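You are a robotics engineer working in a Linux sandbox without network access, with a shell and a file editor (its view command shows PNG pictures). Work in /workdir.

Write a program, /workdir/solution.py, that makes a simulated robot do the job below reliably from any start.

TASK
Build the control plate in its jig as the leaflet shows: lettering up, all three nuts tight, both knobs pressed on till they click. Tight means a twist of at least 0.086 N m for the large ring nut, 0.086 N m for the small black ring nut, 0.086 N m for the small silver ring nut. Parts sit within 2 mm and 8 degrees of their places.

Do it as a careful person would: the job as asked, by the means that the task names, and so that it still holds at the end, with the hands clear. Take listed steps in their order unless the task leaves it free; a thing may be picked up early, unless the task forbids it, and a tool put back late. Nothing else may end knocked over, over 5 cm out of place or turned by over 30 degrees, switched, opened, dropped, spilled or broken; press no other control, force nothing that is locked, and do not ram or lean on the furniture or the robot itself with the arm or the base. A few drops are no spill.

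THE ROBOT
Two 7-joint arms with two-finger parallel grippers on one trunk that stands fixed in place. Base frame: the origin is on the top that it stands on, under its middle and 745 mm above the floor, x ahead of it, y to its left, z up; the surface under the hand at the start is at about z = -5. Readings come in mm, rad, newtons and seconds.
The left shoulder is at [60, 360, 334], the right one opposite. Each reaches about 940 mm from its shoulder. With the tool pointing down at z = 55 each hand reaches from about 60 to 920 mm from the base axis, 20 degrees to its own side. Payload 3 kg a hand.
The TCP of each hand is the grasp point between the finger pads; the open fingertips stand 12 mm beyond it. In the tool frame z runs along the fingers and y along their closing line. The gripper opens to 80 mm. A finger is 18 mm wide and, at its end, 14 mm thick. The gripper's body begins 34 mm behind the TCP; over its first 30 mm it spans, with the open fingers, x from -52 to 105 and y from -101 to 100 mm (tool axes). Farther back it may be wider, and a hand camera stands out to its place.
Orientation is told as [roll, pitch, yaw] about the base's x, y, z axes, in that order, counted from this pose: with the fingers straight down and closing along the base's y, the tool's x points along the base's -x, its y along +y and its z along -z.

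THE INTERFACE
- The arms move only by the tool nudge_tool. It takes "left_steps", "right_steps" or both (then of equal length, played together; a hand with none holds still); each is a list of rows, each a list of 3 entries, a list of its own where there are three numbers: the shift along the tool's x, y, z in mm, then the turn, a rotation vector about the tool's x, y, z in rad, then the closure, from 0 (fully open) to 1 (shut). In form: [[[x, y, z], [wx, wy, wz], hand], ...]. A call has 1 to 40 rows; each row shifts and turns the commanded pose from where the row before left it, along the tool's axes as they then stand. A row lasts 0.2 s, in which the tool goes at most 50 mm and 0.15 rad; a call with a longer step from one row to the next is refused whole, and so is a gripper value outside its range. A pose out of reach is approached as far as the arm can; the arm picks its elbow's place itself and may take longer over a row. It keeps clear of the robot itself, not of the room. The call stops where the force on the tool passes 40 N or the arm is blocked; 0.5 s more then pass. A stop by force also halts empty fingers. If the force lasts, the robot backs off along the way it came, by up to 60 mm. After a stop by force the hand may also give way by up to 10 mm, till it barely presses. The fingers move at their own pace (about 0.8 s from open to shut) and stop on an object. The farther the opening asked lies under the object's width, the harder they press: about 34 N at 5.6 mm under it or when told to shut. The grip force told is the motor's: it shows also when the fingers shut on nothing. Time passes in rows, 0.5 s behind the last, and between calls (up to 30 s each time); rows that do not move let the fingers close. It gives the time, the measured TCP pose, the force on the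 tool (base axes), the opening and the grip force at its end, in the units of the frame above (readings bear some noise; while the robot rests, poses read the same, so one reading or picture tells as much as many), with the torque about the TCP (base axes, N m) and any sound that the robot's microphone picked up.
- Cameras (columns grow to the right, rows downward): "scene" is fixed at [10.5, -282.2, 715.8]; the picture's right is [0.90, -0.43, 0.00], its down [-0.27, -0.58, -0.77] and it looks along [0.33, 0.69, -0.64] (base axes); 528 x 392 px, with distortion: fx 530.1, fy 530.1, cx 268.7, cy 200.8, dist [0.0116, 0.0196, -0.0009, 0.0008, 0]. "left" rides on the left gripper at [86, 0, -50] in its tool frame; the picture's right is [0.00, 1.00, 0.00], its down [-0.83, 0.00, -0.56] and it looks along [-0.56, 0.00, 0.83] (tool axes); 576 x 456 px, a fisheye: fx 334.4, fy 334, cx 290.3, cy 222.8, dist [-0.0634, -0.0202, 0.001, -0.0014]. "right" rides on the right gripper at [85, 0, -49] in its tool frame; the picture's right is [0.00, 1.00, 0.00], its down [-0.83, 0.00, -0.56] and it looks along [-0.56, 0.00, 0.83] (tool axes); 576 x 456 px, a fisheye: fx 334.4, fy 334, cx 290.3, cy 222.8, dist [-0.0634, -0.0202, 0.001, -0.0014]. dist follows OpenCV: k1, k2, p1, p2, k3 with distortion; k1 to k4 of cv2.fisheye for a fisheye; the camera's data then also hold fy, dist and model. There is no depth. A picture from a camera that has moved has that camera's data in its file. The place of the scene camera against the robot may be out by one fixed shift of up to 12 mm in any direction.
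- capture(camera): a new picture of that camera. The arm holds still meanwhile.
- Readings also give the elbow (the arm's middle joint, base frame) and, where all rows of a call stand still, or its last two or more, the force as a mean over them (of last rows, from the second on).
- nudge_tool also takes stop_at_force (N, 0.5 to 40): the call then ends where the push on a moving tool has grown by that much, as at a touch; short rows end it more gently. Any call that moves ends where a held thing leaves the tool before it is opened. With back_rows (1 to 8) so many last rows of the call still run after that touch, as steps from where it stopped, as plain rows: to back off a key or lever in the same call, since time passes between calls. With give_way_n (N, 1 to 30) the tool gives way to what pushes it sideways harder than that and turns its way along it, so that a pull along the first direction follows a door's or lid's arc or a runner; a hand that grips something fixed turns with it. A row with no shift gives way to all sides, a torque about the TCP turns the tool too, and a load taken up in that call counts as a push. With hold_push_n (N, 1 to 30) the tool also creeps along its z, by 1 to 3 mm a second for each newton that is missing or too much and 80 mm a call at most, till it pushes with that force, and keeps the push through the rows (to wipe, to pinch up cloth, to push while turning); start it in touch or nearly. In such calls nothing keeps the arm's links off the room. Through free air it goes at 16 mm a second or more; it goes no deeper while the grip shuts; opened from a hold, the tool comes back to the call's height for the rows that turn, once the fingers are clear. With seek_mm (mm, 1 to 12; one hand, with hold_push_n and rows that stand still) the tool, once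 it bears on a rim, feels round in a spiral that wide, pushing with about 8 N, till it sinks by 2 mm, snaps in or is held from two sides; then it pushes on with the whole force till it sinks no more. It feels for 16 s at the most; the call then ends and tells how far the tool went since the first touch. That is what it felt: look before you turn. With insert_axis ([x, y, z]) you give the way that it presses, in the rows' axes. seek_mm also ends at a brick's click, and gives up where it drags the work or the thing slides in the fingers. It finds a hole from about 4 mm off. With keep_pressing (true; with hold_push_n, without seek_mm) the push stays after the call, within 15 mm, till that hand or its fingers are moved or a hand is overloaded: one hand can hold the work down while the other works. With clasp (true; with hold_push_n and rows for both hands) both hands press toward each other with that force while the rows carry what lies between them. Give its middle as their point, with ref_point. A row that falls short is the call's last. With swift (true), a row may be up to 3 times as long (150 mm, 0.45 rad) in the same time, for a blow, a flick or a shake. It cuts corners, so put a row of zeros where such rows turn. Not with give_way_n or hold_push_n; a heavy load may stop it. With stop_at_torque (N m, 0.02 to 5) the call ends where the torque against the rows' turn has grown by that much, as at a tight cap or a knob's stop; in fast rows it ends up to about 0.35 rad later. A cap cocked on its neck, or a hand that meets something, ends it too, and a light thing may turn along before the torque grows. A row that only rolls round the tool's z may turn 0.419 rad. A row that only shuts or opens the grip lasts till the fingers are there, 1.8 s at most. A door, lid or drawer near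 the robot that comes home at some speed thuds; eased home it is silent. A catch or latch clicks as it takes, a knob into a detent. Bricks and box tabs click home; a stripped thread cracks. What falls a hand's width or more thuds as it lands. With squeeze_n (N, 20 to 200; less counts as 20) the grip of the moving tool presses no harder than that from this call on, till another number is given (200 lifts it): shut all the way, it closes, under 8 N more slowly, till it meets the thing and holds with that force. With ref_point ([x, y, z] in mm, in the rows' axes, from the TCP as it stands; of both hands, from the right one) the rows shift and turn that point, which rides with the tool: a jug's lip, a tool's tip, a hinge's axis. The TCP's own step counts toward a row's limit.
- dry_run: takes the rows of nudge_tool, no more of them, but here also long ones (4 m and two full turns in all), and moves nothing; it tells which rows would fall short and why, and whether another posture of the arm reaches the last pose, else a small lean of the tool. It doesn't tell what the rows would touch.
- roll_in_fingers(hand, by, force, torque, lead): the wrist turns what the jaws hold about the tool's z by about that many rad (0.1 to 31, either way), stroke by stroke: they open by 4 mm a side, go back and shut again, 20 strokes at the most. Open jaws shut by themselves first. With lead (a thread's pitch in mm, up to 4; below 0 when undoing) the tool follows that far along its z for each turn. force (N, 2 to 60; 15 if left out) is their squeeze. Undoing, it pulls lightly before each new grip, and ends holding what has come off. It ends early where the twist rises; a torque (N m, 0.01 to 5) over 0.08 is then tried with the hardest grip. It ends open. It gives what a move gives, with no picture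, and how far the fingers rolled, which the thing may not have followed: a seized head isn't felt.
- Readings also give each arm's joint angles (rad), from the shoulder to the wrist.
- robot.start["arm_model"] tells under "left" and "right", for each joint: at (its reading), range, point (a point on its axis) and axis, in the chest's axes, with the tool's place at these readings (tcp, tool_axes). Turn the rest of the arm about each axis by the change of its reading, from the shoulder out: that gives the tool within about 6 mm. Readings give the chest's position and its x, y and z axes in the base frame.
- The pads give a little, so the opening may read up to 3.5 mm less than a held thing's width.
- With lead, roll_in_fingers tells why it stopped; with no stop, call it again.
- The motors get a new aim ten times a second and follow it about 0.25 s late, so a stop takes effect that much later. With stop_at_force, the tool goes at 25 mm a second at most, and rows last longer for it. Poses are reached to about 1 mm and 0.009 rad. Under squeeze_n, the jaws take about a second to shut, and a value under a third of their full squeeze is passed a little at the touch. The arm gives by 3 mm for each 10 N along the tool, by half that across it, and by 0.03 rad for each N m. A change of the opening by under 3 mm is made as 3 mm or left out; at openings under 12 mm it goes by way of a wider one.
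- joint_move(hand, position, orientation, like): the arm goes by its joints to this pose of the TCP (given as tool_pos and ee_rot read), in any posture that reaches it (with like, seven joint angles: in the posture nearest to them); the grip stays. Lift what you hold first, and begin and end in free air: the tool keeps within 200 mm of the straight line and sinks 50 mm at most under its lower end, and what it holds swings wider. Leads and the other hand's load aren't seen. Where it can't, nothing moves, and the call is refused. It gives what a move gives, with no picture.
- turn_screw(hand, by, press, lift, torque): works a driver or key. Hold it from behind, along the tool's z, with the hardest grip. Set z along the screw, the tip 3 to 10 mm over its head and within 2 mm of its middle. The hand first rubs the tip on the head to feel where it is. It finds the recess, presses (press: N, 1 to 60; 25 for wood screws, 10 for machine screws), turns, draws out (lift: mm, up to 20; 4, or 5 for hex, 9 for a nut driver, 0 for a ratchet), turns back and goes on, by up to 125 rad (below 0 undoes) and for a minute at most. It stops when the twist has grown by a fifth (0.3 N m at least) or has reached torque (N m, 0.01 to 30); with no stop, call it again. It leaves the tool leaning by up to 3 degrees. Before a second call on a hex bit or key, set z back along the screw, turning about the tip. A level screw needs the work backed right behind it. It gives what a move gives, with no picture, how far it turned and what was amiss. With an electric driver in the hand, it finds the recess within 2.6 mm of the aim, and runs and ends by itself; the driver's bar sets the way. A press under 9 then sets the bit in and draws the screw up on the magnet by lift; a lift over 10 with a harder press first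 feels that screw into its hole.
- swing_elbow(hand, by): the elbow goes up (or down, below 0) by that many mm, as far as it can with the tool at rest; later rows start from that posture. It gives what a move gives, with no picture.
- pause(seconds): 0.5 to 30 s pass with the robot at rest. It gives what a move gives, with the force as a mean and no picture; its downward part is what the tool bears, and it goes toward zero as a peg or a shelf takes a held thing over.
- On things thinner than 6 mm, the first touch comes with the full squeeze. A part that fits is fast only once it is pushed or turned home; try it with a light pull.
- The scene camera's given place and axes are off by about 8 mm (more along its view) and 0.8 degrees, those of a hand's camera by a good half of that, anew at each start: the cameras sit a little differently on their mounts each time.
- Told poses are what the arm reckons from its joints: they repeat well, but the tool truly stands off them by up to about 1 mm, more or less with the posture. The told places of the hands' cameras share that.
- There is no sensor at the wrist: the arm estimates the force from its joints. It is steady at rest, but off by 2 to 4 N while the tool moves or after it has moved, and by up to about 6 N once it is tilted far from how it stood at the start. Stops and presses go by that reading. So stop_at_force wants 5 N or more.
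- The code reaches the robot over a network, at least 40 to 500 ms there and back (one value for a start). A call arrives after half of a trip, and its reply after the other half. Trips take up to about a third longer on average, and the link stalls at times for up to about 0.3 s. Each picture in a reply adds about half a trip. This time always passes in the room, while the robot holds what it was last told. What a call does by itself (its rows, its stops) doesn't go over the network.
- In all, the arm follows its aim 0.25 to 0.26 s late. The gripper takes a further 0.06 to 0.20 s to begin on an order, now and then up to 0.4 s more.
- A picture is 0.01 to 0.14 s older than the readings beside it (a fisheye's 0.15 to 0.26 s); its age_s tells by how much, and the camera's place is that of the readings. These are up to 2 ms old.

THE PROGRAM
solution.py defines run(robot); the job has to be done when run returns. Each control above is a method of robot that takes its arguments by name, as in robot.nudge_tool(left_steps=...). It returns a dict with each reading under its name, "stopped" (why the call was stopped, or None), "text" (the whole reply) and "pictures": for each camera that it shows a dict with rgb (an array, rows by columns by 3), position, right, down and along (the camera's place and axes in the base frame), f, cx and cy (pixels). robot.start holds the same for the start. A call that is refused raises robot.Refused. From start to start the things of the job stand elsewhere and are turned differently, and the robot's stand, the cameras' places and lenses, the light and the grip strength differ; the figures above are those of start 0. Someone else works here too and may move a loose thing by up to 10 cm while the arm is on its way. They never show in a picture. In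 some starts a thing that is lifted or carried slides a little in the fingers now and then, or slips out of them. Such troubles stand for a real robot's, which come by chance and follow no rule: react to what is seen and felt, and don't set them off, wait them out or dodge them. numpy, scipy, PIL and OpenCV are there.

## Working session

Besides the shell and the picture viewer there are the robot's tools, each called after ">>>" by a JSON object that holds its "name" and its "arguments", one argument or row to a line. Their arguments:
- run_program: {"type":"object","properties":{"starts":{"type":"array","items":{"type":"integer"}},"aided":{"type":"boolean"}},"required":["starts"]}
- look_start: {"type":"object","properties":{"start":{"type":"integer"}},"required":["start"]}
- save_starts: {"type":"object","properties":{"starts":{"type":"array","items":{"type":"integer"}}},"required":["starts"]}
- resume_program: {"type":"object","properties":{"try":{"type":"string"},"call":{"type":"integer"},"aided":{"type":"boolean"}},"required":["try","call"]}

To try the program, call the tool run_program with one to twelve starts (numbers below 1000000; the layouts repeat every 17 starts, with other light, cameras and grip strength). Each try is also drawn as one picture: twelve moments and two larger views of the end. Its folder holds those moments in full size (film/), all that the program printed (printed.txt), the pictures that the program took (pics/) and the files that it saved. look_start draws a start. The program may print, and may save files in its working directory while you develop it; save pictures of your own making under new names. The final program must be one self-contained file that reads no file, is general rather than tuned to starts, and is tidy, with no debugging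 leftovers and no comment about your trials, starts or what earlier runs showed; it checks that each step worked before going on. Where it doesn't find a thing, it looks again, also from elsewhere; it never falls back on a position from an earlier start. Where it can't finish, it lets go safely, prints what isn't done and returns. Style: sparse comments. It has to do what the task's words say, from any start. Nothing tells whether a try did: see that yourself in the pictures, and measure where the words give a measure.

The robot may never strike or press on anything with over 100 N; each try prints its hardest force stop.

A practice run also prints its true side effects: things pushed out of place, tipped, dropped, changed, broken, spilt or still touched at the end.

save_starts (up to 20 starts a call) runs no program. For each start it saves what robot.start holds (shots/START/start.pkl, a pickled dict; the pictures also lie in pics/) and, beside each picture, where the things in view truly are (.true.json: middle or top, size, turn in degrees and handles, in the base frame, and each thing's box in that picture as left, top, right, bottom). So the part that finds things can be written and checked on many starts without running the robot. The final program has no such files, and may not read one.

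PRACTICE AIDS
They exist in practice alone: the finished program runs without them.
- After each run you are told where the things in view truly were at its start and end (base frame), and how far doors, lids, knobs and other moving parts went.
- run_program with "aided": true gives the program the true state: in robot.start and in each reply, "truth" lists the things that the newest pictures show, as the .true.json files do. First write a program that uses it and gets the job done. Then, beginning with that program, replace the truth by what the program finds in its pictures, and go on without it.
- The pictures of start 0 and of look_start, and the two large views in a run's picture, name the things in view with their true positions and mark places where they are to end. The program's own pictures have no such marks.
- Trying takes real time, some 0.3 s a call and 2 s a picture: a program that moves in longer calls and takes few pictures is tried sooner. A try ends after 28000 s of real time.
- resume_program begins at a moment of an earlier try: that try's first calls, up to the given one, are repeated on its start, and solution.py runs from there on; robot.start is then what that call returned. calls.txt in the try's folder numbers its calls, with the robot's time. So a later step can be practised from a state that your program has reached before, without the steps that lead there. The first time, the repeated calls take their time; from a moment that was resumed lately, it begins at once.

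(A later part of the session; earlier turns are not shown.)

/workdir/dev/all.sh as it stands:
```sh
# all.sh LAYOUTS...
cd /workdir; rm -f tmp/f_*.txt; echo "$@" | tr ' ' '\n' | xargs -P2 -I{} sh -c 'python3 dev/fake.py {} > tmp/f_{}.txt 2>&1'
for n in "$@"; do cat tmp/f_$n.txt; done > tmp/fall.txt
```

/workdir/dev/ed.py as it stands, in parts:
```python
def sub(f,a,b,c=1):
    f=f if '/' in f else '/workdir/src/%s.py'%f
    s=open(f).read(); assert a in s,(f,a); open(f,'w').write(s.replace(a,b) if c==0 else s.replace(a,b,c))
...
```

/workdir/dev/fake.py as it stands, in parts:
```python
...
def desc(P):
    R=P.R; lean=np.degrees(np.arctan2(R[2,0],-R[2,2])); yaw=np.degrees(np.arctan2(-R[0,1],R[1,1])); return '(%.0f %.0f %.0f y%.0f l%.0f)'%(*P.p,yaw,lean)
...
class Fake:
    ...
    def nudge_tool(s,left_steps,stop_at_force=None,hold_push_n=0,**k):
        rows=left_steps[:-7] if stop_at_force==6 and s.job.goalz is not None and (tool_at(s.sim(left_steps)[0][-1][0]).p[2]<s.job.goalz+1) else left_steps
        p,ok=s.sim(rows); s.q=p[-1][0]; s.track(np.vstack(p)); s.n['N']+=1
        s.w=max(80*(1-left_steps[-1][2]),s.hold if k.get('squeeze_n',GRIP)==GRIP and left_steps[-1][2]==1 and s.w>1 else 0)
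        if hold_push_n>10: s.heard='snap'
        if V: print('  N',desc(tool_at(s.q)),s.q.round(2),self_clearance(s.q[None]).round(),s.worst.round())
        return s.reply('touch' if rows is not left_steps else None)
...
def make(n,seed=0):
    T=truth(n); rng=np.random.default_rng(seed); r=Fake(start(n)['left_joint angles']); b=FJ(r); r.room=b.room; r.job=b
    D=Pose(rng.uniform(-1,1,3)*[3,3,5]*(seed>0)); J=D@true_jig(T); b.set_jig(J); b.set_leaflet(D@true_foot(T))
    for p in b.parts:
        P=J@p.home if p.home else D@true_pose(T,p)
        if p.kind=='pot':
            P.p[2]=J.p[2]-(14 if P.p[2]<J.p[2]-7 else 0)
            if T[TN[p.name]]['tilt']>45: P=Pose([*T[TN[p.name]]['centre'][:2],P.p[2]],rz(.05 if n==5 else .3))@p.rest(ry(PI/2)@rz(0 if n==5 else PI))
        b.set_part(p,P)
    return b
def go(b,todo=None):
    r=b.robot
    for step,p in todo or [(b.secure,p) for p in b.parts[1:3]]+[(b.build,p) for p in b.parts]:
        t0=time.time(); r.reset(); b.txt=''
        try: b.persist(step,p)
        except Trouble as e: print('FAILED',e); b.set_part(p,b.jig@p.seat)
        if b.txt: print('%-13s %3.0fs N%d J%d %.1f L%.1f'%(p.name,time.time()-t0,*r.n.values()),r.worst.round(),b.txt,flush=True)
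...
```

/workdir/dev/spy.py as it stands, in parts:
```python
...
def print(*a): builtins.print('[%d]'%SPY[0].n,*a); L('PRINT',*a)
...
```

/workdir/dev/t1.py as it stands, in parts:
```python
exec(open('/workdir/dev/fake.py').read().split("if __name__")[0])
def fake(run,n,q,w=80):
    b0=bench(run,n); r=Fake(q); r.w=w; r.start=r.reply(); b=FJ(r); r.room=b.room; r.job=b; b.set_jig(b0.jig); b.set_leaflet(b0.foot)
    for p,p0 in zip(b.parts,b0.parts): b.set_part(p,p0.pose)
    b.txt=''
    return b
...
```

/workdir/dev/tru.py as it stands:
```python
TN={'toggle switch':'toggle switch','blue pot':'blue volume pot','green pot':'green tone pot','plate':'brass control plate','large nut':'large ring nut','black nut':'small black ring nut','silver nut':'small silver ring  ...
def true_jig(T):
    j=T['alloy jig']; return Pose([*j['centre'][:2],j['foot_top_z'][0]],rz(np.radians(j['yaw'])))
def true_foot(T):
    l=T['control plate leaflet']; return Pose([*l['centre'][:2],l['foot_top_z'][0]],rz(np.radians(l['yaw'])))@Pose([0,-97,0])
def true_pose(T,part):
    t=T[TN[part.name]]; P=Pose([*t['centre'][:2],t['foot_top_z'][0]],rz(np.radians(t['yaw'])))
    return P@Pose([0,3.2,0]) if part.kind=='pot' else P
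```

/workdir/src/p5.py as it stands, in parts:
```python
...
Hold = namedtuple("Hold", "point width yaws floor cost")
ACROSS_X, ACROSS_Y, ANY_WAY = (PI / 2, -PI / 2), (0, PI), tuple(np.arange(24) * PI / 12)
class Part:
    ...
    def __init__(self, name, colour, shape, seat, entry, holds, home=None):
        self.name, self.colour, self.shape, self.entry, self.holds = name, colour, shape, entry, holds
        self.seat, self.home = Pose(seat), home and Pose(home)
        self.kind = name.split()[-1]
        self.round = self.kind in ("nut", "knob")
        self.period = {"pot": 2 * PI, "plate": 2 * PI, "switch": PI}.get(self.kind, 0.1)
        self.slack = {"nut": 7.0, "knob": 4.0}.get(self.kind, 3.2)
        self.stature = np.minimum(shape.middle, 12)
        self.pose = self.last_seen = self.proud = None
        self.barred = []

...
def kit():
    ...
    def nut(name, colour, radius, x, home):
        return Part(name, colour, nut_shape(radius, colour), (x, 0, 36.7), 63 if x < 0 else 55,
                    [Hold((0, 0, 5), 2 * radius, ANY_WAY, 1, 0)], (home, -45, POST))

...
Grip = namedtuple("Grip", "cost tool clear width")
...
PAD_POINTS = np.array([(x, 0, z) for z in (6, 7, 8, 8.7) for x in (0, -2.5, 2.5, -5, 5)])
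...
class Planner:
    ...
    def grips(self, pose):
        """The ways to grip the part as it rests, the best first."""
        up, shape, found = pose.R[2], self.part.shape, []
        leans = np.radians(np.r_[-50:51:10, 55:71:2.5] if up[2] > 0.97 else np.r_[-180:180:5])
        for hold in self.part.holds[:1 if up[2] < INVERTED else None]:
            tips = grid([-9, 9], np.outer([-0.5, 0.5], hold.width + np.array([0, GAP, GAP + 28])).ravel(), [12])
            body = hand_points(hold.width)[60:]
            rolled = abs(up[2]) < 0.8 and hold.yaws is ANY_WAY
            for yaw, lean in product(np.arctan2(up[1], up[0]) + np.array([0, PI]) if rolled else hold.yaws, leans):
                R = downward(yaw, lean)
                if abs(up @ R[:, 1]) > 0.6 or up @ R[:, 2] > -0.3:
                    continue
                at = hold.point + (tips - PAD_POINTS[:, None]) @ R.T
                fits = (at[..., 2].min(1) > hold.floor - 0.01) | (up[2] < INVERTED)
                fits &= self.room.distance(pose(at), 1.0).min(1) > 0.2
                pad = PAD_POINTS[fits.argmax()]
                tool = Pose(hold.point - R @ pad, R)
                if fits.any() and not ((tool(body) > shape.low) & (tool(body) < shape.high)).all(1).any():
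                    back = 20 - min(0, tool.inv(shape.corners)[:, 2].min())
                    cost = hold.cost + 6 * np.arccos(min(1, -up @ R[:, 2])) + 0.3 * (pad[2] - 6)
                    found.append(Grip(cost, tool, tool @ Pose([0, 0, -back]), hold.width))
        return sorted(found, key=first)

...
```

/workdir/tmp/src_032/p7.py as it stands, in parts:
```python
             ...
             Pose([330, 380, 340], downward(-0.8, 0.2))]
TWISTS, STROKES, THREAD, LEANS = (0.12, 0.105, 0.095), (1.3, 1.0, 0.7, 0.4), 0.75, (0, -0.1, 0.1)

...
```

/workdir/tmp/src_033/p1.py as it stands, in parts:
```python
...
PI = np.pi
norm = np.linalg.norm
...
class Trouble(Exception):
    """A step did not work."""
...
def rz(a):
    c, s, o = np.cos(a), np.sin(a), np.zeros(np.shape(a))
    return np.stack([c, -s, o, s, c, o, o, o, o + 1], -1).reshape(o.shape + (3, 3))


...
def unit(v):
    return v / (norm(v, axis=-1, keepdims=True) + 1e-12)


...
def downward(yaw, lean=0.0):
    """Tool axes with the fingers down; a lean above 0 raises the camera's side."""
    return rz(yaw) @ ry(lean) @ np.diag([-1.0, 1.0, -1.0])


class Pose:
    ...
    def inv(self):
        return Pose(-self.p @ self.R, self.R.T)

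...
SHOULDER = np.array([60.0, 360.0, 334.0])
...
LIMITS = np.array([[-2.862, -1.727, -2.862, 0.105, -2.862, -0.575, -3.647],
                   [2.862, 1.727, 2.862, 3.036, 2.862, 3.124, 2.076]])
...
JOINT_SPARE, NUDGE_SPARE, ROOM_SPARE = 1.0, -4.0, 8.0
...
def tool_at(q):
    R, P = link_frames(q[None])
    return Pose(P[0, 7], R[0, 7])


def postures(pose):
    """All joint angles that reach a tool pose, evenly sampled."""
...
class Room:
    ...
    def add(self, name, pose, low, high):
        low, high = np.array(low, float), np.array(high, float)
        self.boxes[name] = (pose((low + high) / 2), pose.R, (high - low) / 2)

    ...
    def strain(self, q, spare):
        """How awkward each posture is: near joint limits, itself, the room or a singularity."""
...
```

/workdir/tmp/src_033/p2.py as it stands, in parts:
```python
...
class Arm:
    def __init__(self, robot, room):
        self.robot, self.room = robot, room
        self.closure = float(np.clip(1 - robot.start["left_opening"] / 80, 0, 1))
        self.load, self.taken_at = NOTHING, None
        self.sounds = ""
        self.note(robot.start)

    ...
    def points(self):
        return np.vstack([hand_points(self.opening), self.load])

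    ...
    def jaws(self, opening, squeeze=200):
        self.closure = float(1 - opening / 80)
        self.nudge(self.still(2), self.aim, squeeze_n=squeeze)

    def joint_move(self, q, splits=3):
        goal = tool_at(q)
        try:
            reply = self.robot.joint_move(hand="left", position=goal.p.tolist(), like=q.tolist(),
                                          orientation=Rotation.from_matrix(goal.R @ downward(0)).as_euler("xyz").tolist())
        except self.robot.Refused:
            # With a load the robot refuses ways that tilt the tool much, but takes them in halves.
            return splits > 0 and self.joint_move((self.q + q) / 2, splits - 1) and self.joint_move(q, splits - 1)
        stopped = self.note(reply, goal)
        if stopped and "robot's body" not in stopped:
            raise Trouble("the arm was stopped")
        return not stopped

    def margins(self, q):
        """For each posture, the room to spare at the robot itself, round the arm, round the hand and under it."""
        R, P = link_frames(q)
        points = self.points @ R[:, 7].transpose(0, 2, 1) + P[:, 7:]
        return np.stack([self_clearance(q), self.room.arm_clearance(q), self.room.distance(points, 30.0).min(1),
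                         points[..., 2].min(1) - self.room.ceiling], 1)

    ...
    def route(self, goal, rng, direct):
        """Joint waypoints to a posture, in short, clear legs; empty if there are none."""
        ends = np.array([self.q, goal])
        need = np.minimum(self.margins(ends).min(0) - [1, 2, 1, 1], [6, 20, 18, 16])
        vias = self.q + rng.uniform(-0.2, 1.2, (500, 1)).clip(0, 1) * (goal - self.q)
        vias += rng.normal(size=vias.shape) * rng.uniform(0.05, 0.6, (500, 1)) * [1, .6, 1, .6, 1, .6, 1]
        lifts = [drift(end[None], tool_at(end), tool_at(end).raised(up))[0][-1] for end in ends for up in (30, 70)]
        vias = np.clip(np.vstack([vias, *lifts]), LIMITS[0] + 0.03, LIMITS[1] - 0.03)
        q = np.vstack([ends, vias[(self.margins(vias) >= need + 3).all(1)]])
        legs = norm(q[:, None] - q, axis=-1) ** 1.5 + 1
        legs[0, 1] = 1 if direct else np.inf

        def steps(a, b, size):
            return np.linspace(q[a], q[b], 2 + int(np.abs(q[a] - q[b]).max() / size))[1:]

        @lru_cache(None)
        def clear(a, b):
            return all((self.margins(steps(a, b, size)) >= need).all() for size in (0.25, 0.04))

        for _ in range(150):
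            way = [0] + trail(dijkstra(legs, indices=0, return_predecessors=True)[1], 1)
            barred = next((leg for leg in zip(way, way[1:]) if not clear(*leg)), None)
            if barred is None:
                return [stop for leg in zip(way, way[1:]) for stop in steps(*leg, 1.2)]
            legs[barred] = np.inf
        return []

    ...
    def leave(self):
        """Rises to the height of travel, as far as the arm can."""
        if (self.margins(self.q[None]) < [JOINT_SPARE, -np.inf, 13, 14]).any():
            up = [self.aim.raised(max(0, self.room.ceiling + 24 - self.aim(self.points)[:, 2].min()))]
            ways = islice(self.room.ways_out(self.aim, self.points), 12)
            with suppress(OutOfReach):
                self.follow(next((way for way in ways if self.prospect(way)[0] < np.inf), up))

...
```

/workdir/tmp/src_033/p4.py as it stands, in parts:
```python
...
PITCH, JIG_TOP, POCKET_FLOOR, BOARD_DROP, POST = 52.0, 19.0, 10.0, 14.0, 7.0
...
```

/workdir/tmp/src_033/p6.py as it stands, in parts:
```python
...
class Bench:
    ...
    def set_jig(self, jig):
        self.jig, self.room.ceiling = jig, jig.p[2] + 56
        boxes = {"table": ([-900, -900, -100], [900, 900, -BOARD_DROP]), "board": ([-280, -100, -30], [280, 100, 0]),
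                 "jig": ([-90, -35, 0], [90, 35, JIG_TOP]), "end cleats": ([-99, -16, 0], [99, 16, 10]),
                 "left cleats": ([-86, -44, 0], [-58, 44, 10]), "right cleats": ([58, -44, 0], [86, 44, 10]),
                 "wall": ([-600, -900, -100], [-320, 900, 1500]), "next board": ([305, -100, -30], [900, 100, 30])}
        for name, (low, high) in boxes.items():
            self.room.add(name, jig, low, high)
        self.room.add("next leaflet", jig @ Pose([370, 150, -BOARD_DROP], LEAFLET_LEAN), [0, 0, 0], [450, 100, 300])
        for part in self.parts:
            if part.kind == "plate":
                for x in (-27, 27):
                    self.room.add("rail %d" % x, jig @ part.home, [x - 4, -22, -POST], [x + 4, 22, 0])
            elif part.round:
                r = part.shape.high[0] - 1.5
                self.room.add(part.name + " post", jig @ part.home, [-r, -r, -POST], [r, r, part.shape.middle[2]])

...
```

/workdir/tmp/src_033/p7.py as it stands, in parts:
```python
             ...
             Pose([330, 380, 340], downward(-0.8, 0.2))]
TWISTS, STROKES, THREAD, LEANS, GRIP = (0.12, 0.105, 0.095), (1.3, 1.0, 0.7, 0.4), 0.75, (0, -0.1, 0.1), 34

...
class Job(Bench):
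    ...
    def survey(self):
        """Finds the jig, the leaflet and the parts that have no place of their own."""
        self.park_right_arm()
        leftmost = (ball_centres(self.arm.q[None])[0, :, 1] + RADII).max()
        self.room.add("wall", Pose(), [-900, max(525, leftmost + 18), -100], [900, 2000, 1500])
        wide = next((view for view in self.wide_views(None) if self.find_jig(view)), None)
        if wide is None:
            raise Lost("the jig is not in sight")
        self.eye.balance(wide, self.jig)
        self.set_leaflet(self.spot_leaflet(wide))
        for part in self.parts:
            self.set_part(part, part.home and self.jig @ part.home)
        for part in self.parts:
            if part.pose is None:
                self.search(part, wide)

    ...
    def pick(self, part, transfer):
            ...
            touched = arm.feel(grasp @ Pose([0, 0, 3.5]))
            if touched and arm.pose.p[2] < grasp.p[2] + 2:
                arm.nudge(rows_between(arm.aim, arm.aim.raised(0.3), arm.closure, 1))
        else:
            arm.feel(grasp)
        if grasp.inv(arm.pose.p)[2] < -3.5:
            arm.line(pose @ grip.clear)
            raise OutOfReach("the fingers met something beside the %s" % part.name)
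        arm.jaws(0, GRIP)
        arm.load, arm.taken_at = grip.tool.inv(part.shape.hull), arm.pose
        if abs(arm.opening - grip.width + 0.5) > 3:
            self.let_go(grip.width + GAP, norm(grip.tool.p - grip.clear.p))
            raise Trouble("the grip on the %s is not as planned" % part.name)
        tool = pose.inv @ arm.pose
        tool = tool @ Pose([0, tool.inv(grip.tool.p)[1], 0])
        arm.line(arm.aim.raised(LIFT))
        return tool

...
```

```bash
cd /workdir && cat dev/ed.py && cat > tmp/e.py <<'E'
exec(open('dev/ed.py').read())
sub('p6','''"wall": ([-600, -900, -100], [-320, 900, 1500]), "next board": ([305, -100, -30], [900, 100, 30])}''',
'''"side wall": ([-600, -900, -100], [-320, 900, 1500]), "back wall": ([-900, 370, -100], [900, 900, 1500]),
                 "next board": ([305, -100, -30], [900, 100, 30])}''')
sub('p7','''        self.room.add("wall", Pose(), [-900, max(525, leftmost + 18), -100], [900, 2000, 1500])
''','''        self.room.add("side wall", Pose(), [-900, max(525, leftmost + 18), -100], [900, 2000, 1500])
        self.room.add("back wall", Pose(), [580, -900, -100], [2000, 900, 1500])
''')
sub('p2','''        self.sounds = ""
''','''        self.sounds, self.bumps = "", np.zeros((0, 7))
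''')
sub('p2','''        goal = tool_at(q)
        try:''','''        before, goal = self.q, tool_at(q)
        try:''')
sub('p2','''        if stopped and "robot's body" not in stopped:
            raise Trouble("the arm was stopped")''','''        if stopped and "robot's body" not in stopped:
            self.bumps = np.vstack([self.bumps, self.q + 0.25 * unit(q - before)])
            if splits:
                self.joint_move(before, 0)
            raise Trouble("the arm was stopped")''')
sub('p2','''        """For each posture, the room to spare at the robot itself, round the arm, round the hand and under it."""''',
'''        """For each posture, the room to spare at the robot itself, round the arm, round the hand, under it, and
        to where the arm was once stopped."""''')
sub('p2','''                         points[..., 2].min(1) - self.room.ceiling], 1)''','''                         points[..., 2].min(1) - self.room.ceiling,
                         100 * norm(q[:, None] - self.bumps, axis=-1).min(1, initial=1)], 1)''')
sub('p2','''- [1, 2, 1, 1], [6, 20, 18, 16])''','''- [1, 2, 1, 1, 1], [6, 20, 18, 16, 50])''')
sub('p2','''< [JOINT_SPARE, -np.inf, 13, 14]).any()''','''< [JOINT_SPARE, -np.inf, 13, 14, 0]).any()''')
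E
python3 tmp/e.py; grep -n '"wall"' src/*.py dev/*.py | head; grep -a -h -o "stopped[^;]*" runs/03*/log.txt | sed -E 's/[0-9]+/N/g' | sort | uniq -c | sort -rn | cut -c1-220 | head -20; grep -a -h "joint_move.*left the tool" runs/0[23]*/log.txt | cut -c1-600 | head -3
```

```text
def sub(f,a,b,c=1):
    f=f if '/' in f else '/workdir/src/%s.py'%f
    s=open(f).read(); assert a in s,(f,a); open(f,'w').write(s.replace(a,b) if c==0 else s.replace(a,b,c))
def between(f,a,b,new):
    f=f if '/' in f else '/workdir/src/%s.py'%f
    s=open(f).read(); i=s.index(a); j=s.index(b,i) if b else len(s); open(f,'w').write(s[:i]+new+s[j:])
    268 stopped in row N (left hand): the force on the tool changed by as much as was asked
     88 stopped: the twist at the wrist rose to the torque asked for
     36 stopped: the arm was blocked
     23 stopped in row N (left hand): the arm was blocked (arm near the robot's body)
      9 stopped.
      8 stopped in row N (left hand): it sank and bears again, or is held from two sides
      8 stopped (left hand): the force on the tool passed its limit at N N (the readings are from after the stop)
      4 stopped in row N (left hand): the held thing left the tool
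      3 stopped in row N (left hand): the force on the tool passed its limit at N N (the readings are from after the stop)
      2 stopped in row N (left hand): the force on the tool passed its limit at N N (the readings are from after the stop) (hand on the robot's body)
      1 stopped: the arm was blocked (arm near the robot's body)
      1 stopped (left hand): the arm was blocked (arm near the robot's body)
48 joint_move {'position': [299.372, 638.54, 123.209], 'like': [0.509, 0.187, -0.978, 2.73, 1.854, -0.127, -0.845], 'orientation': [-0.088, -0.377, 1.483]} ->t 92.6 p [375.0, 657.4, 120.1] [-0.335, -0.375, 1.785] F [-2.5, -0.6, -1.5] T 0.0 w 0.0 10.4 q [0.79, 0.61, -1.2, 2.6, 1.99, 0.24, -0.46] stopped (left hand): the held thing left the tool; the commanded pose is now the measured one
```

```bash
cd /workdir && grep -a -c "was blocked" runs/03*/log.txt; grep -a -c "hand on the robot" runs/03*/log.txt | grep -v ":0"; grep -a "was blocked" runs/03[24]*/log.txt | cut -c1-420 | head
```

```text
runs/030_start14/log.txt:14
runs/030_start15/log.txt:7
runs/030_start18/log.txt:8
runs/030_start22/log.txt:0
runs/030_start24/log.txt:0
runs/030_start25/log.txt:32
runs/031_start24/log.txt:0
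runs/032_start31/log.txt:0
runs/032_start32/log.txt:0
runs/032_start35/log.txt:0
runs/032_start39/log.txt:0
runs/032_start41/log.txt:0
runs/032_start42/log.txt:0
runs/034_start19/log.txt:0
runs/034_start20/log.txt:0
runs/034_start27/log.txt:0
runs/034_start28/log.txt:0
runs/034_start29/log.txt:0
runs/034_start33/log.txt:0
runs/034_start34/log.txt:0
runs/034_start39/log.txt:0
runs/030_start25/log.txt:2
```

```bash
cd /workdir && grep -n "GRIP" src/*.py dev/fake.py | cut -c1-170; cat > tmp/e.py <<'E'
exec(open('dev/ed.py').read())
sub('p7','TWISTS, STROKES, THREAD, LEANS, GRIP = (0.12, 0.105, 0.095), (1.3, 1.0, 0.7, 0.4), 0.75, (0, -0.1, 0.1), 34','TWISTS, STROKES, THREAD, LEANS = (0.12, 0.105, 0.095), (1.3, 1.0, 0.7, 0.4), 0.75, (0, -0.1, 0.1)')
sub('p7','''            arm.jaws(0, GRIP)
            self.catch''','''            arm.jaws(0, nut.squeeze)
            self.catch''')
sub('p7','arm.jaws(0, GRIP)','arm.jaws(0, part.squeeze)',0)
sub('p5','''        self.stature =''','''        self.squeeze = 34 if self.kind == "plate" else 25
        self.stature =''')
sub('/workdir/dev/fake.py',"k.get('squeeze_n',GRIP)==GRIP","k.get('squeeze_n',30)<50")
sub('p5','''[Hold((0, 0, 5), 2 * radius, ANY_WAY, 1, 0)], (home, -45, POST))''','''[Hold((0, 0, 5), 2 * radius, ANY_WAY, -1, 0), Hold((0, 0, 3), 2 * radius, ANY_WAY, -20, 3)], (home, -45, POST))''')
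sub('p5','''                pad = PAD_POINTS[fits.argmax()]
                tool = Pose(hold.point - R @ pad, R)
                if fits.any() and not ((tool(body) > shape.low) & (tool(body) < shape.high)).all(1).any():
                    back = 20 - min(0, tool.inv(shape.corners)[:, 2].min())
                    cost = hold.cost + 6 * np.arccos(min(1, -up @ R[:, 2])) + 0.3 * (pad[2] - 6)
                    found.append(Grip(cost, tool, tool @ Pose([0, 0, -back]), hold.width))
''','''                for pad in PAD_POINTS[fits][:5 if self.part.kind == "nut" and not lean else 1]:
                    tool = Pose(hold.point - R @ pad, R)
                    if not ((tool(body) > shape.low) & (tool(body) < shape.high)).all(1).any():
                        back = 20 - min(0, tool.inv(shape.corners)[:, 2].min())
                        cost = hold.cost + 6 * np.arccos(min(1, -up @ R[:, 2])) + 0.3 * (pad[2] - 6 + abs(pad[0]) * self.part.round)
                        found.append(Grip(cost, tool, tool @ Pose([0, 0, -back]), hold.width))
''')
E
python3 tmp/e.py; sed -i 's/D=Pose(rng.uniform(-1,1,3)\*\[3,3,5\]\*(seed>0));/D=Pose(rng.uniform(-1,1,3)*[3,3,5]*(seed>0))\n    if seed in (1,2): D=Pose([-1,0,(0,15,3)[seed]-true_jig(T).p[2]])\n   /' dev/fake.py; sed -n '/^def make/,/^def go/p' dev/fake.py | head -6; sh dev/all.sh 5.1 5.2; cut -c1-420 tmp/fall.txt
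```

```text
src/p7.py:7:TWISTS, STROKES, THREAD, LEANS, GRIP = (0.12, 0.105, 0.095), (1.3, 1.0, 0.7, 0.4), 0.75, (0, -0.1, 0.1), 34
src/p7.py:176:        arm.jaws(0, GRIP)
src/p7.py:300:            arm.jaws(0, GRIP)
src/p7.py:396:        arm.jaws(0, GRIP)
dev/fake.py:25:        s.w=max(80*(1-left_steps[-1][2]),s.hold if k.get('squeeze_n',GRIP)==GRIP and left_steps[-1][2]==1 and s.w>1 else 0)
def make(n,seed=0):
    T=truth(n); rng=np.random.default_rng(seed); r=Fake(start(n)['left_joint angles']); b=FJ(r); r.room=b.room; r.job=b
    D=Pose(rng.uniform(-1,1,3)*[3,3,5]*(seed>0))
    if seed in (1,2): D=Pose([-1,0,(0,15,3)[seed]-true_jig(T).p[2]])
    J=D@true_jig(T); b.set_jig(J); b.set_leaflet(D@true_foot(T))
    for p in b.parts:
== layout 5.1
toggle switch  13s N29 J9 5.8 L1.6 [20. 12. 21.]  | c1/1/1 w13 (162 617 43 y97 l-10)>(221 619 43 y67 l-10) STAGE | c7/1/3 w11 (221 621 55 y127 l-10)>(234 433 65 y157 l-10)
blue pot       10s N22 J19 7.1 L1.5 [-2.  9. 54.]  | c5/1/2 w18 (319 273 43 y-27 l-10)>(242 381 53 y-173 l-10)
Trying again: the arm finds no way to [236. 572.  49.].
Trying again: the arm finds no way to [227. 573.  52.].
green pot      50s N52 J25 9.5 L1.8 [10. 31. 29.]  | c1/0/1 w8 (378 562 16 y3 l0)>(230 575 30 y-20 l0) STAGE | c5/1/1 w8 (231 574 29 y160 l-15)>(273 328 72 y-53 l75) STAGE | c7/1/1 w24 (219 575 30 y160 l-20)>(276 329 60 y-53 l70) STAGE | c9/0/0 w24 (220 575 31 y-20 l40)>(274 339 61 y-143 l-50) STAGE | c4/1/1 w18 (271 331 62 y127 l-10)>(248 330 53 y-173 l-10)
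plate           8s N20 J3 2.2 L0.1 [21. -2. 46.]  | c18/0/6 w36 (275 520 31 y97 l-20)>(249 316 59 y97 l-20)
large nut      20s N82 J15 5.0 L1.7 [-4.  3. 54.]  | c17/2/5 w18 (218 235 31 y157 l0)>(238 437 61 y-128 l0)3333333333333333333333333333333
FAILED the hand cannot get at the black nut
FAILED the hand cannot get at the silver nut
black knob     20s N24 J12 7.2 L0.4 [16. 13. 45.]  | c4/1/2 w20 (302 218 37 y-158 l-10)>(242 381 74 y-158 l-10)
cream knob     23s N26 J16 8.1 L2.9 [ 3. -2. 54.]  | c3/0/2 w20 (309 161 37 y172 l-10)>(248 329 74 y172 l-10)
== layout 5.2
toggle switch  13s N26 J11 5.3 L2.2 [ 0.  6. 13.]  | c0/1/1 w13 (162 617 31 y97 l-10)>(222 620 31 y127 l-10) STAGE | c10/1/6 w11 (222 620 42 y97 l0)>(235 433 52 y67 l0)
blue pot       10s N22 J14 6.4 L0.7 [-1.  6. 54.]  | c5/1/1 w18 (319 273 31 y-27 l-10)>(242 381 41 y-173 l-10)
Trying again: the arm finds no way to [236. 572.  37.].
green pot      46s N56 J27 10.8 L1.3 [14. 21. 28.]  | c1/0/1 w8 (378 562 4 y3 l0)>(230 575 18 y-20 l0) STAGE | c5/1/1 w8 (231 574 17 y160 l-15)>(273 328 60 y-53 l75) STAGE | c7/1/1 w24 (219 575 18 y160 l-20)>(276 329 48 y-53 l70) STAGE | c6/2/3 w18 (270 332 50 y37 l-0)>(247 329 41 y-173 l0)
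plate           8s N21 J6 2.0 L0.0 [ 8. -2. 45.]  | c18/0/7 w36 (275 520 19 y97 l-20)>(249 316 47 y97 l-20)
large nut      22s N88 J11 2.2 L0.3 [ 1.  3. 54.]  | c15/2/3 w18 (218 235 19 y157 l0)>(238 437 49 y-128 l0)3333333333333333333333333333333
FAILED the hand cannot get at the black nut
FAILED the hand cannot get at the silver nut
black knob     18s N25 J4 1.5 L0.0 [ 4. 13. 21.]  | c4/1/2 w20 (302 218 25 y-158 l-10)>(242 381 62 y-158 l-10)
cream knob     18s N26 J5 1.7 L0.3 [ 5. 13. 30.]  | c3/0/1 w20 (309 161 25 y172 l-10)>(248 329 62 y172 l-10)
```

```bash
cd /workdir && sed -i 's/2 \* radius, ANY_WAY, -1, 0)/2 * radius, ANY_WAY, 1, 0)/' src/p5.py && sh dev/all.sh 5.1 7.1; cut -c1-420 tmp/fall.txt
```

```text
== layout 5.1
toggle switch  13s N29 J9 5.8 L1.6 [20. 12. 21.]  | c1/1/1 w13 (162 617 43 y97 l-10)>(221 619 43 y67 l-10) STAGE | c7/1/3 w11 (221 621 55 y127 l-10)>(234 433 65 y157 l-10)
blue pot       11s N22 J19 7.1 L1.5 [-2.  9. 54.]  | c5/1/2 w18 (319 273 43 y-27 l-10)>(242 381 53 y-173 l-10)
Trying again: the arm finds no way to [236. 572.  49.].
Trying again: the arm finds no way to [227. 573.  52.].
green pot      53s N52 J25 9.5 L1.8 [10. 31. 29.]  | c1/0/1 w8 (378 562 16 y3 l0)>(230 575 30 y-20 l0) STAGE | c5/1/1 w8 (231 574 29 y160 l-15)>(273 328 72 y-53 l75) STAGE | c7/1/1 w24 (219 575 30 y160 l-20)>(276 329 60 y-53 l70) STAGE | c9/0/0 w24 (220 575 31 y-20 l40)>(274 339 61 y-143 l-50) STAGE | c4/1/1 w18 (271 331 62 y127 l-10)>(248 330 53 y-173 l-10)
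plate           8s N20 J3 2.2 L0.1 [21. -2. 46.]  | c18/0/6 w36 (275 520 31 y97 l-20)>(249 316 59 y97 l-20)
large nut      25s N80 J16 8.3 L5.8 [-4. -2. 54.]  | c17/2/7 w18 (218 235 35 y157 l0)>(238 437 65 y-128 l0)3333333333333333333333333333333
Trying again: a straight move is out of reach.
black nut      53s N89 J24 10.1 L3.7 [ -5. -22.  48.]  | c19/1/8 w14 (225 186 35 y-173 l0)>(245 384 65 y-143 l0) | c29/1/7 w14 (225 186 35 y-173 l0)>(246 383 65 y-158 l0)3333333333333333333333333333333
silver nut     23s N73 J12 5.9 L2.6 [-5.  1. 27.]  | c13/1/5 w14 (226 136 35 y-83 l0)>(250 330 65 y-158 l0)3333333333333333333333333333333
black knob     20s N30 J7 1.7 L0.0 [-1. 16. 20.]  | c4/1/2 w20 (302 218 37 y-158 l-10)>(242 381 74 y-158 l-10)
cream knob     23s N23 J10 6.9 L2.6 [-5. -0. 54.]  | c3/0/2 w20 (309 161 37 y172 l-10)>(248 329 74 y172 l-10)
== layout 7.1
toggle switch   7s N14 J5 3.6 L1.7 [ 7.  6. 23.]  | c9/2/5 w11 (190 629 54 y78 l0)>(250 439 64 y78 l0)
blue pot       38s N38 J17 8.3 L2.6 [ 7.  6. 23.]  | c7/0/0 w8 (124 511 41 y31 l55)>(215 583 55 y-42 l55) STAGE | c7/2/2 w8 (212 586 54 y-57 l-10)>(254 388 64 y-147 l-10)
green pot      23s N37 J11 6.5 L0.6 [15. 14. 40.]  | c7/1/0 w8 (141 236 41 y-62 l50)>(265 184 55 y-72 l50) STAGE | c5/1/3 w18 (263 187 43 y-27 l-0)>(256 335 53 y-177 l0)
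plate           7s N20 J4 2.9 L1.4 [-2. -1. 15.]  | c14/3/8 w36 (290 642 29 y93 l0)>(250 441 57 y93 l0)
large nut      14s N88 J8 2.8 L0.6 [ 7. -1. 25.]  | c10/2/3 w18 (215 245 35 y168 l0)>(250 439 65 y-117 l0)3333333333333333333333333333333
black nut      15s N81 J13 3.1 L0.4 [-3.  5. 36.]  | c12/1/4 w14 (218 193 35 y-177 l0)>(253 387 65 y-147 l0)3333333333333333333333333333333
silver nut     15s N79 J10 2.7 L0.3 [ 0.  5. 54.]  | c10/1/3 w14 (221 141 35 y-162 l0)>(256 335 65 y-162 l0)3333333333333333333333333333333
black knob     15s N27 J4 1.1 L0.0 [19. 17. 20.]  | c4/1/2 w20 (303 219 37 y168 l-10)>(254 387 74 y168 l-10)
cream knob     15s N26 J6 2.4 L0.5 [19. 17. 51.]  | c4/1/2 w20 (305 162 37 y108 l-10)>(256 334 74 y138 l-10)
```

```bash
cd /workdir && cat > tmp/e.py <<'E'
exec(open('dev/ed.py').read())
sub('p2','''        vias = np.clip(np.vstack([vias, *lifts]), LIMITS[0] + 0.03, LIMITS[1] - 0.03)
''','''        hubs = [postures(Pose(SHOULDER * [1, 1, 0] + rz(bearing) @ [reach, 0, self.room.ceiling + up], downward(yaw)))[::12]
                for bearing, reach, up, yaw in rng.uniform([-1, 230, 40, -PI], [1, 330, 120, PI], (30, 4))]
        vias = np.clip(np.vstack([vias, *lifts, *hubs]), LIMITS[0] + 0.03, LIMITS[1] - 0.03)
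''')
E
python3 tmp/e.py; sh dev/all.sh 5.1 6; cut -c1-420 tmp/fall.txt
```

```text
== layout 5.1
toggle switch  14s N29 J9 5.8 L1.6 [20. 12. 21.]  | c1/1/1 w13 (162 617 43 y97 l-10)>(221 619 43 y67 l-10) STAGE | c7/1/3 w11 (221 621 55 y127 l-10)>(234 433 65 y157 l-10)
blue pot       11s N22 J19 7.1 L1.5 [-2.  9. 54.]  | c5/1/2 w18 (319 273 43 y-27 l-10)>(242 381 53 y-173 l-10)
Trying again: the arm finds no way to [236. 572.  49.].
Trying again: the arm finds no way to [227. 573.  52.].
green pot      59s N52 J25 9.5 L1.8 [10. 31. 29.]  | c1/0/1 w8 (378 562 16 y3 l0)>(230 575 30 y-20 l0) STAGE | c5/1/1 w8 (231 574 29 y160 l-15)>(273 328 72 y-53 l75) STAGE | c7/1/1 w24 (219 575 30 y160 l-20)>(276 329 60 y-53 l70) STAGE | c9/0/0 w24 (220 575 31 y-20 l40)>(274 339 61 y-143 l-50) STAGE | c4/1/1 w18 (271 331 62 y127 l-10)>(248 330 53 y-173 l-10)
plate           9s N20 J3 2.2 L0.1 [21. -2. 46.]  | c18/0/6 w36 (275 520 31 y97 l-20)>(249 316 59 y97 l-20)
large nut      29s N80 J16 8.3 L5.8 [-4. -2. 54.]  | c17/2/7 w18 (218 235 35 y157 l0)>(238 437 65 y-128 l0)3333333333333333333333333333333
Trying again: a straight move is out of reach.
black nut      59s N89 J24 10.1 L3.7 [ -5. -22.  48.]  | c19/1/8 w14 (225 186 35 y-173 l0)>(245 384 65 y-143 l0) | c29/1/7 w14 (225 186 35 y-173 l0)>(246 383 65 y-158 l0)3333333333333333333333333333333
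silver nut     25s N73 J12 5.9 L2.6 [-5.  1. 27.]  | c13/1/5 w14 (226 136 35 y-83 l0)>(250 330 65 y-158 l0)3333333333333333333333333333333
black knob     24s N30 J7 1.7 L0.0 [-1. 16. 20.]  | c4/1/2 w20 (302 218 37 y-158 l-10)>(242 381 74 y-158 l-10)
cream knob     26s N23 J10 6.9 L2.6 [-5. -0. 54.]  | c3/0/2 w20 (309 161 37 y172 l-10)>(248 329 74 y172 l-10)
== layout 6
toggle switch   5s N16 J4 1.9 L0.1 [17. 54. 52.]  | c2/0/1 w13 (244 691 34 y92 l-10)>(300 500 44 y92 l-10)
blue pot       29s N47 J18 7.2 L0.6 [17. 43. 24.]  | c1/0/0 w24 (451 453 7 y17 l0)>(369 474 21 y19 l0) STAGE | c7/0/1 w6 (394 480 20 y-161 l-15)>(371 486 53 y-88 l75) STAGE | c2/0/1 w18 (371 491 34 y2 l-0)>(302 449 44 y2 l0)
green pot      19s N14 J9 5.3 L3.4 [15. 23. 23.]  | c6/2/1 w8 (416 698 30 y106 l0)>(304 397 54 y-58 l0)
plate           7s N21 J8 3.5 L0.4 [16. 41. 54.]  | c1/0/1 w36 (346 650 20 y92 l0)>(302 449 48 y92 l0)
large nut      13s N83 J13 4.9 L0.3 [-4. 24. 54.]  | c5/2/1 w18 (262 308 26 y-163 l0)>(300 501 56 y-163 l0)3333333333333333333333333333333
black nut      12s N76 J13 7.3 L0.1 [ 9. 41. 54.]  | c5/1/1 w14 (264 256 26 y152 l0)>(302 449 56 y152 l0)3333333333333333333333333333333
silver nut     13s N74 J7 3.0 L0.0 [56. 27. 54.]  | c5/1/1 w14 (266 204 26 y-163 l0)>(304 397 56 y-163 l0)3333333333333333333333333333333
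black knob      9s N26 J2 0.8 L0.0 [52. 35. 54.]  | c2/1/1 w20 (348 280 28 y77 l0)>(302 449 65 y77 l0)
cream knob      9s N25 J5 1.9 L0.2 [53. 39. 54.]  | c2/1/1 w20 (350 225 28 y-58 l0)>(304 397 65 y-58 l0)
```

```bash
cd /workdir && cat > tmp/a1.py <<'E'
exec(open('/workdir/dev/fake.py').read().split("if __name__")[0])
b=make(5,1)
_r=Arm.route
def route(s,goal,rng,direct):
    t=time.time(); r=_r(s,goal,rng,direct); print('route',s.q.round(1),goal.round(1),len(r),s.margins(np.array([s.q,goal])).round().tolist(),'%.1fs'%(time.time()-t),[desc(tool_at(x)) for x in r] if len(r)>3 else ''); return r
Arm.route=route
_t=Arm.travel
def travel(s,*p):
    print('travel',desc(p[0]),len(p)); return _t(s,*p)
Arm.travel=travel
go(b,[(b.build,p) for p in b.parts[:3]])
E
python3 tmp/a1.py | cut -c1-330
```

```text
travel (163 609 108 y97 l-10) 9
route [-0.4 -0.4 -0.   2.5 -0.   1.1 -0.4] [ 0.7 -0.3 -1.5  2.9  1.9 -0.5 -1.1] 2 [[119.0, 54.0, 30.0, 255.0, 100.0], [36.0, 32.0, 30.0, 24.0, 100.0]] 0.6s 
travel (211 596 108 y127 l-10) 4
route [ 0.9 -0.3 -1.6  2.8  2.  -0.4 -1.6] [ 1.2  0.9 -1.5  3.   1.4  0.8  0.5] 2 [[61.0, 32.0, 16.0, 24.0, 100.0], [24.0, 54.0, 29.0, 24.0, 100.0]] 0.5s 
travel (248 439 135 y157 l-10) 4
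route [ 1.2  1.  -1.7  3.   1.3  0.9  0.5] [-1.5  0.1  1.3  2.7  2.8 -0.6 -0.3] 0 [[20.0, 54.0, 27.0, 24.0, 100.0], [6.0, 54.0, 30.0, 24.0, 100.0]] 1.6s 
travel (261 445 135 y157 l-10) 4
route [ 1.2  1.  -1.7  3.   1.3  0.9  0.5] [ 2.  -0.1 -2.2  2.7  2.8 -0.6 -0.3] 2 [[20.0, 54.0, 27.0, 24.0, 100.0], [28.0, 54.0, 30.0, 24.0, 100.0]] 0.6s 
toggle switch  15s N29 J9 5.8 L1.6 [20. 12. 21.]  | c1/1/1 w13 (162 617 43 y97 l-10)>(221 619 43 y67 l-10) STAGE | c7/1/3 w11 (221 621 55 y127 l-10)>(234 433 65 y157 l-10)
travel (342 266 108 y-27 l-10) 13
route [ 2.3 -0.1 -2.4  2.8  2.8 -0.5 -0.2] [ 1.4  0.2 -1.4  2.7 -2.2 -0.3  1.8] 6 [[21.0, 54.0, 19.0, 24.0, 100.0], [21.0, 54.0, 30.0, 24.0, 100.0]] 1.1s ['(325 482 161 y117 l-19)', '(446 417 242 y71 l-37)', '(564 154 355 y10 l-60)', '(452 -116 364 y-40 l-64)', '(441 54 204 y-33 l-35)', '(342 266 108 y-27 l-10)']
blue pot       12s N22 J19 7.1 L1.5 [-2.  9. 54.]  | c5/1/2 w18 (319 273 43 y-27 l-10)>(242 381 53 y-173 l-10)
travel (378 562 107 y3 l0) 11
route [ 0.9  0.2 -1.2  2.7 -2.7 -0.5 -0.5] [ 0.2  0.  -0.8  2.8  0.   0.3 -0.5] 4 [[31.0, 54.0, 28.0, 24.0, 100.0], [81.0, 54.0, 30.0, 24.0, 100.0]] 1.0s ['(339 564 124 y-126 l16)', '(378 591 122 y-74 l11)', '(369 602 109 y-20 l2)', '(378 562 107 y3 l0)']
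travel (236 572 109 y160 l-15) 17
route [ 1.2  0.8 -1.7  3.   1.3  0.8 -2.1] [-0.1 -0.3 -0.8  3.  -0.8  0.6 -3.6] 0 [[25.0, 43.0, 18.0, 24.0, 100.0], [4.0, 54.0, 29.0, 24.0, 100.0]] 1.3s 
travel (246 584 109 y160 l-15) 17
route [ 1.2  0.8 -1.7  3.   1.3  0.8 -2.1] [ 0.  -0.3 -1.   2.9 -0.9  0.6 -3.6] 0 [[25.0, 43.0, 18.0, 24.0, 100.0], [3.0, 54.0, 19.0, 24.0, 100.0]] 1.3s 
Trying again: the arm finds no way to [236. 572.  49.].
travel (227 573 109 y160 l-20) 16
route [ 1.2  0.8 -1.7  3.   1.3  0.8 -2.1] [-0.2 -0.3 -0.7  3.  -0.8  0.7 -3.6] 0 [[25.0, 43.0, 18.0, 24.0, 100.0], [11.0, 54.0, 30.0, 24.0, 100.0]] 1.2s 
travel (236 584 109 y160 l-20) 16
route [ 1.2  0.8 -1.7  3.   1.3  0.8 -2.1] [-0.1 -0.2 -0.8  2.9 -0.8  0.7 -3.6] 0 [[25.0, 43.0, 18.0, 24.0, 100.0], [13.0, 54.0, 20.0, 24.0, 100.0]] 1.3s 
Trying again: the arm finds no way to [227. 573.  52.].
travel (237 569 110 y-20 l40) 15
route [ 1.2  0.8 -1.7  3.   1.3  0.8 -2.1] [ 1.2  0.6 -1.5  2.9  0.2  0.8 -1. ] 2 [[25.0, 43.0, 18.0, 24.0, 100.0], [64.0, 54.0, 30.0, 24.0, 100.0]] 0.5s 
travel (275 326 108 y127 l-10) 10
route [ 0.4 -0.1 -0.6  2.7  0.3  1.3 -2.9] [ 1.4  0.4 -1.3  2.7 -2.6 -0.5 -1.3] 4 [[90.0, 54.0, 30.0, 24.0, 100.0], [37.0, 54.0, 22.0, 24.0, 100.0]] 0.7s ['(214 9 189 y114 l13)', '(244 -10 164 y104 l24)', '(234 68 141 y88 l20)', '(275 326 108 y127 l-10)']
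green pot      63s N52 J25 9.5 L1.8 [10. 31. 29.]  | c1/0/1 w8 (378 562 16 y3 l0)>(230 575 30 y-20 l0) STAGE | c5/1/1 w8 (231 574 29 y160 l-15)>(273 328 72 y-53 l75) STAGE | c7/1/1 w24 (219 575 30 y160 l-20)>(276 329 60 y-53 l70) STAGE | c9/0/0 w24 (220 575 31 y-20 l40)>(274 339 61 y-143 l-50) STAGE | c4/1/1 w18 (271 331 62 y127
```

```bash
cd /workdir && cat > dev/troute.py <<'E'
exec(open('/workdir/dev/fake.py').read().split("if __name__")[0])
import inspect,textwrap
b=make(int(sys.argv[1]),1); a=b.arm; a.opening=30
rng=np.random.default_rng(1); Q=[]
while len(Q)<80:
    P=Pose(b.jig([rng.uniform(-250,250),rng.uniform(-70,70),93]),downward(rng.uniform(-PI,PI),rng.choice([0,0,-.17,-.3,.5])))
    if not b.room.clear(a.points,[P],13): continue
    q=postures(P)
    if not len(q): continue
    c=b.room.strain(q,JOINT_SPARE); q=q[c<min(c.min()+4,12)]
    if len(q): Q.append(q[rng.integers(len(q))])
src=open('/workdir/src/p2.py').read(); src=textwrap.dedent(src[src.index('    def route'):src.index('    def travel')])
variants={'base':src.replace(', *hubs]',']'),'hubs':src,
 'local':src.replace(', *hubs]',', *[e + rng.normal(size=(150, 7)) * rng.uniform(0.05, 0.5, (150, 1)) for e in ends]]')}
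for name,s in variants.items():
    exec(s); t=time.time(); R=[]
    for q0,q1 in zip(Q[::2],Q[1::2]):
        a.q=q0; r=route(a,q1,np.random.default_rng(0),True)
        R.append(sum(norm(tool_at(x).p-tool_at(y).p) for x,y in zip([q0]+r,r)))
    print(name,'fail',R.count(0),'%.0fs'%(time.time()-t),(np.array(R)/100).round().astype(int))
E
python3 dev/troute.py 5 > tmp/o1.txt & python3 dev/troute.py 7 > tmp/o2.txt; wait; cat tmp/o1.txt tmp/o2.txt
```

```text
base fail 4 23s [ 2  2  2  2  4  5  8  4  5  0  7 15  0  6  7  0 13  4 15  9  2 13  8  9  6  2  0  8  1  1  2  4  4 11  7  6  5  6  5  2]
hubs fail 4 28s [ 2  2  2  2  4  5  8  4  5  0  7 15  0  6  7  0 13  4 15  9  2 13  8  9  6  2  0  8  1  1  2  4  4 11  7  6  5  6  5  2]
local fail 5 32s [ 2  2  2  2  4  5  8  4  5  0  7 15  0  6  7  0 10  4 15  7  2  0  8 12  6  2  0  8  1  1  2  4  4 11  7  6  5  6  5  2]
base fail 11 28s [ 1  2  2  2 10  9  3  4  9  0  0  8  6  4  6  0  2  0  0  2  2  1  0  4  6  0  0  3  3 19  1  2  0  0  0  9 14 14  3  2]
hubs fail 10 32s [ 1  2  2  2 10  9  3  4  9  0  0  8  6  4  6  0  2  0  0  2  2  1  0  4  6 17  0  3  3 19  1  2  0  0  0  9 14 14  3  2]
local fail 12 37s [ 1  2  2  2 10  9  3  4  0  0  0  8  6  4  6  0  2  0  0  2  2  1  0  4  0  0  0  3  3 17  1  2 10  0  0  9 14 14  3  2]
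```

```bash
cd /workdir && cat > tmp/rrt.py <<'E'
def route(self, goal, rng, direct):
    """Joint waypoints to a posture, in short, clear legs; empty if there are none. Trees grow from both ends."""
    need = np.minimum(self.margins(np.array([self.q, goal])).min(0) - [1, 2, 1, 1, 1], [6, 20, 18, 16, 50])

    def steps(a, b, size):
        return np.linspace(a, b, 2 + int(np.abs(a - b).max() / size))[1:]

    def clear(a, b):
        return all((self.margins(steps(a, b, size)) >= need).all() for size in (0.25, 0.04))

    trees = [[[self.q]], [[goal]]]
    for growth in range(30):
        tips = [np.array([branch[-1] for branch in tree]) for tree in trees]
        gaps = cdist(*tips) * rng.uniform(1, 1.3, [len(tree) for tree in trees])
        for i, k in zip(*np.unravel_index(np.argsort(gaps, None)[:20 * bool(growth or direct)], gaps.shape)):
            if clear(tips[0][i], tips[1][k]):
                way, stops = trees[0][i] + trees[1][k][::-1], []
                while len(way) > 1:
                    n = next(n for n in range(len(way) - 1, 0, -1) if n == 1 or clear(way[0], way[n]))
                    stops, way = stops + list(steps(way[0], way[n], 1.2)), way[n:]
                return stops
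        for tree, own, other in zip(trees, tips, tips[::-1]):
            aims = np.clip(rng.choice(other, 80) + rng.normal(size=(80, 7)) * rng.uniform(0, 3, (80, 1)), *LIMITS)
            near = cdist(aims, own).argmin(1)
            shoots = np.linspace(own[near], own[near] + 0.3 * unit(aims - own[near]), 7)[1:].clip(*LIMITS)
            good = (self.margins(shoots.reshape(-1, 7)) >= need).reshape(6, 80, -1).all((0, 2))
            tree += [tree[i] + [tip] for i, tip in zip(near[good], shoots[-1, good])]
    return []
E
python3 - <<'E'
s=open('/workdir/dev/troute.py').read()
i=s.index("variants="); j=s.index("for name,s in")
open('/workdir/dev/troute.py','w').write(s[:i]+"from scipy.spatial.distance import cdist\nvariants={'rrt':open('/workdir/tmp/rrt.py').read()}\n"+s[j:])
E
python3 dev/troute.py 5 > tmp/o1.txt & python3 dev/troute.py 7 > tmp/o2.txt; wait; cat tmp/o1.txt tmp/o2.txt
```

```text
rrt fail 0 51s [ 1  2  2  2  4  4  8  4  3  6  7 16  3  8  7  6 11  4 15  9  2  5  8  8  4  2 10  8  1  1  2  4  5 11  5  6  5  8  4  1]
rrt fail 0 81s [ 1  2  2  2  5  9  4  5  3  8 12  8 10  4  8  4  2 12  6  2  2  1 12  4  5  9 12  3  3  9  1  2  8  4  6 10 12 10  3  2]
```

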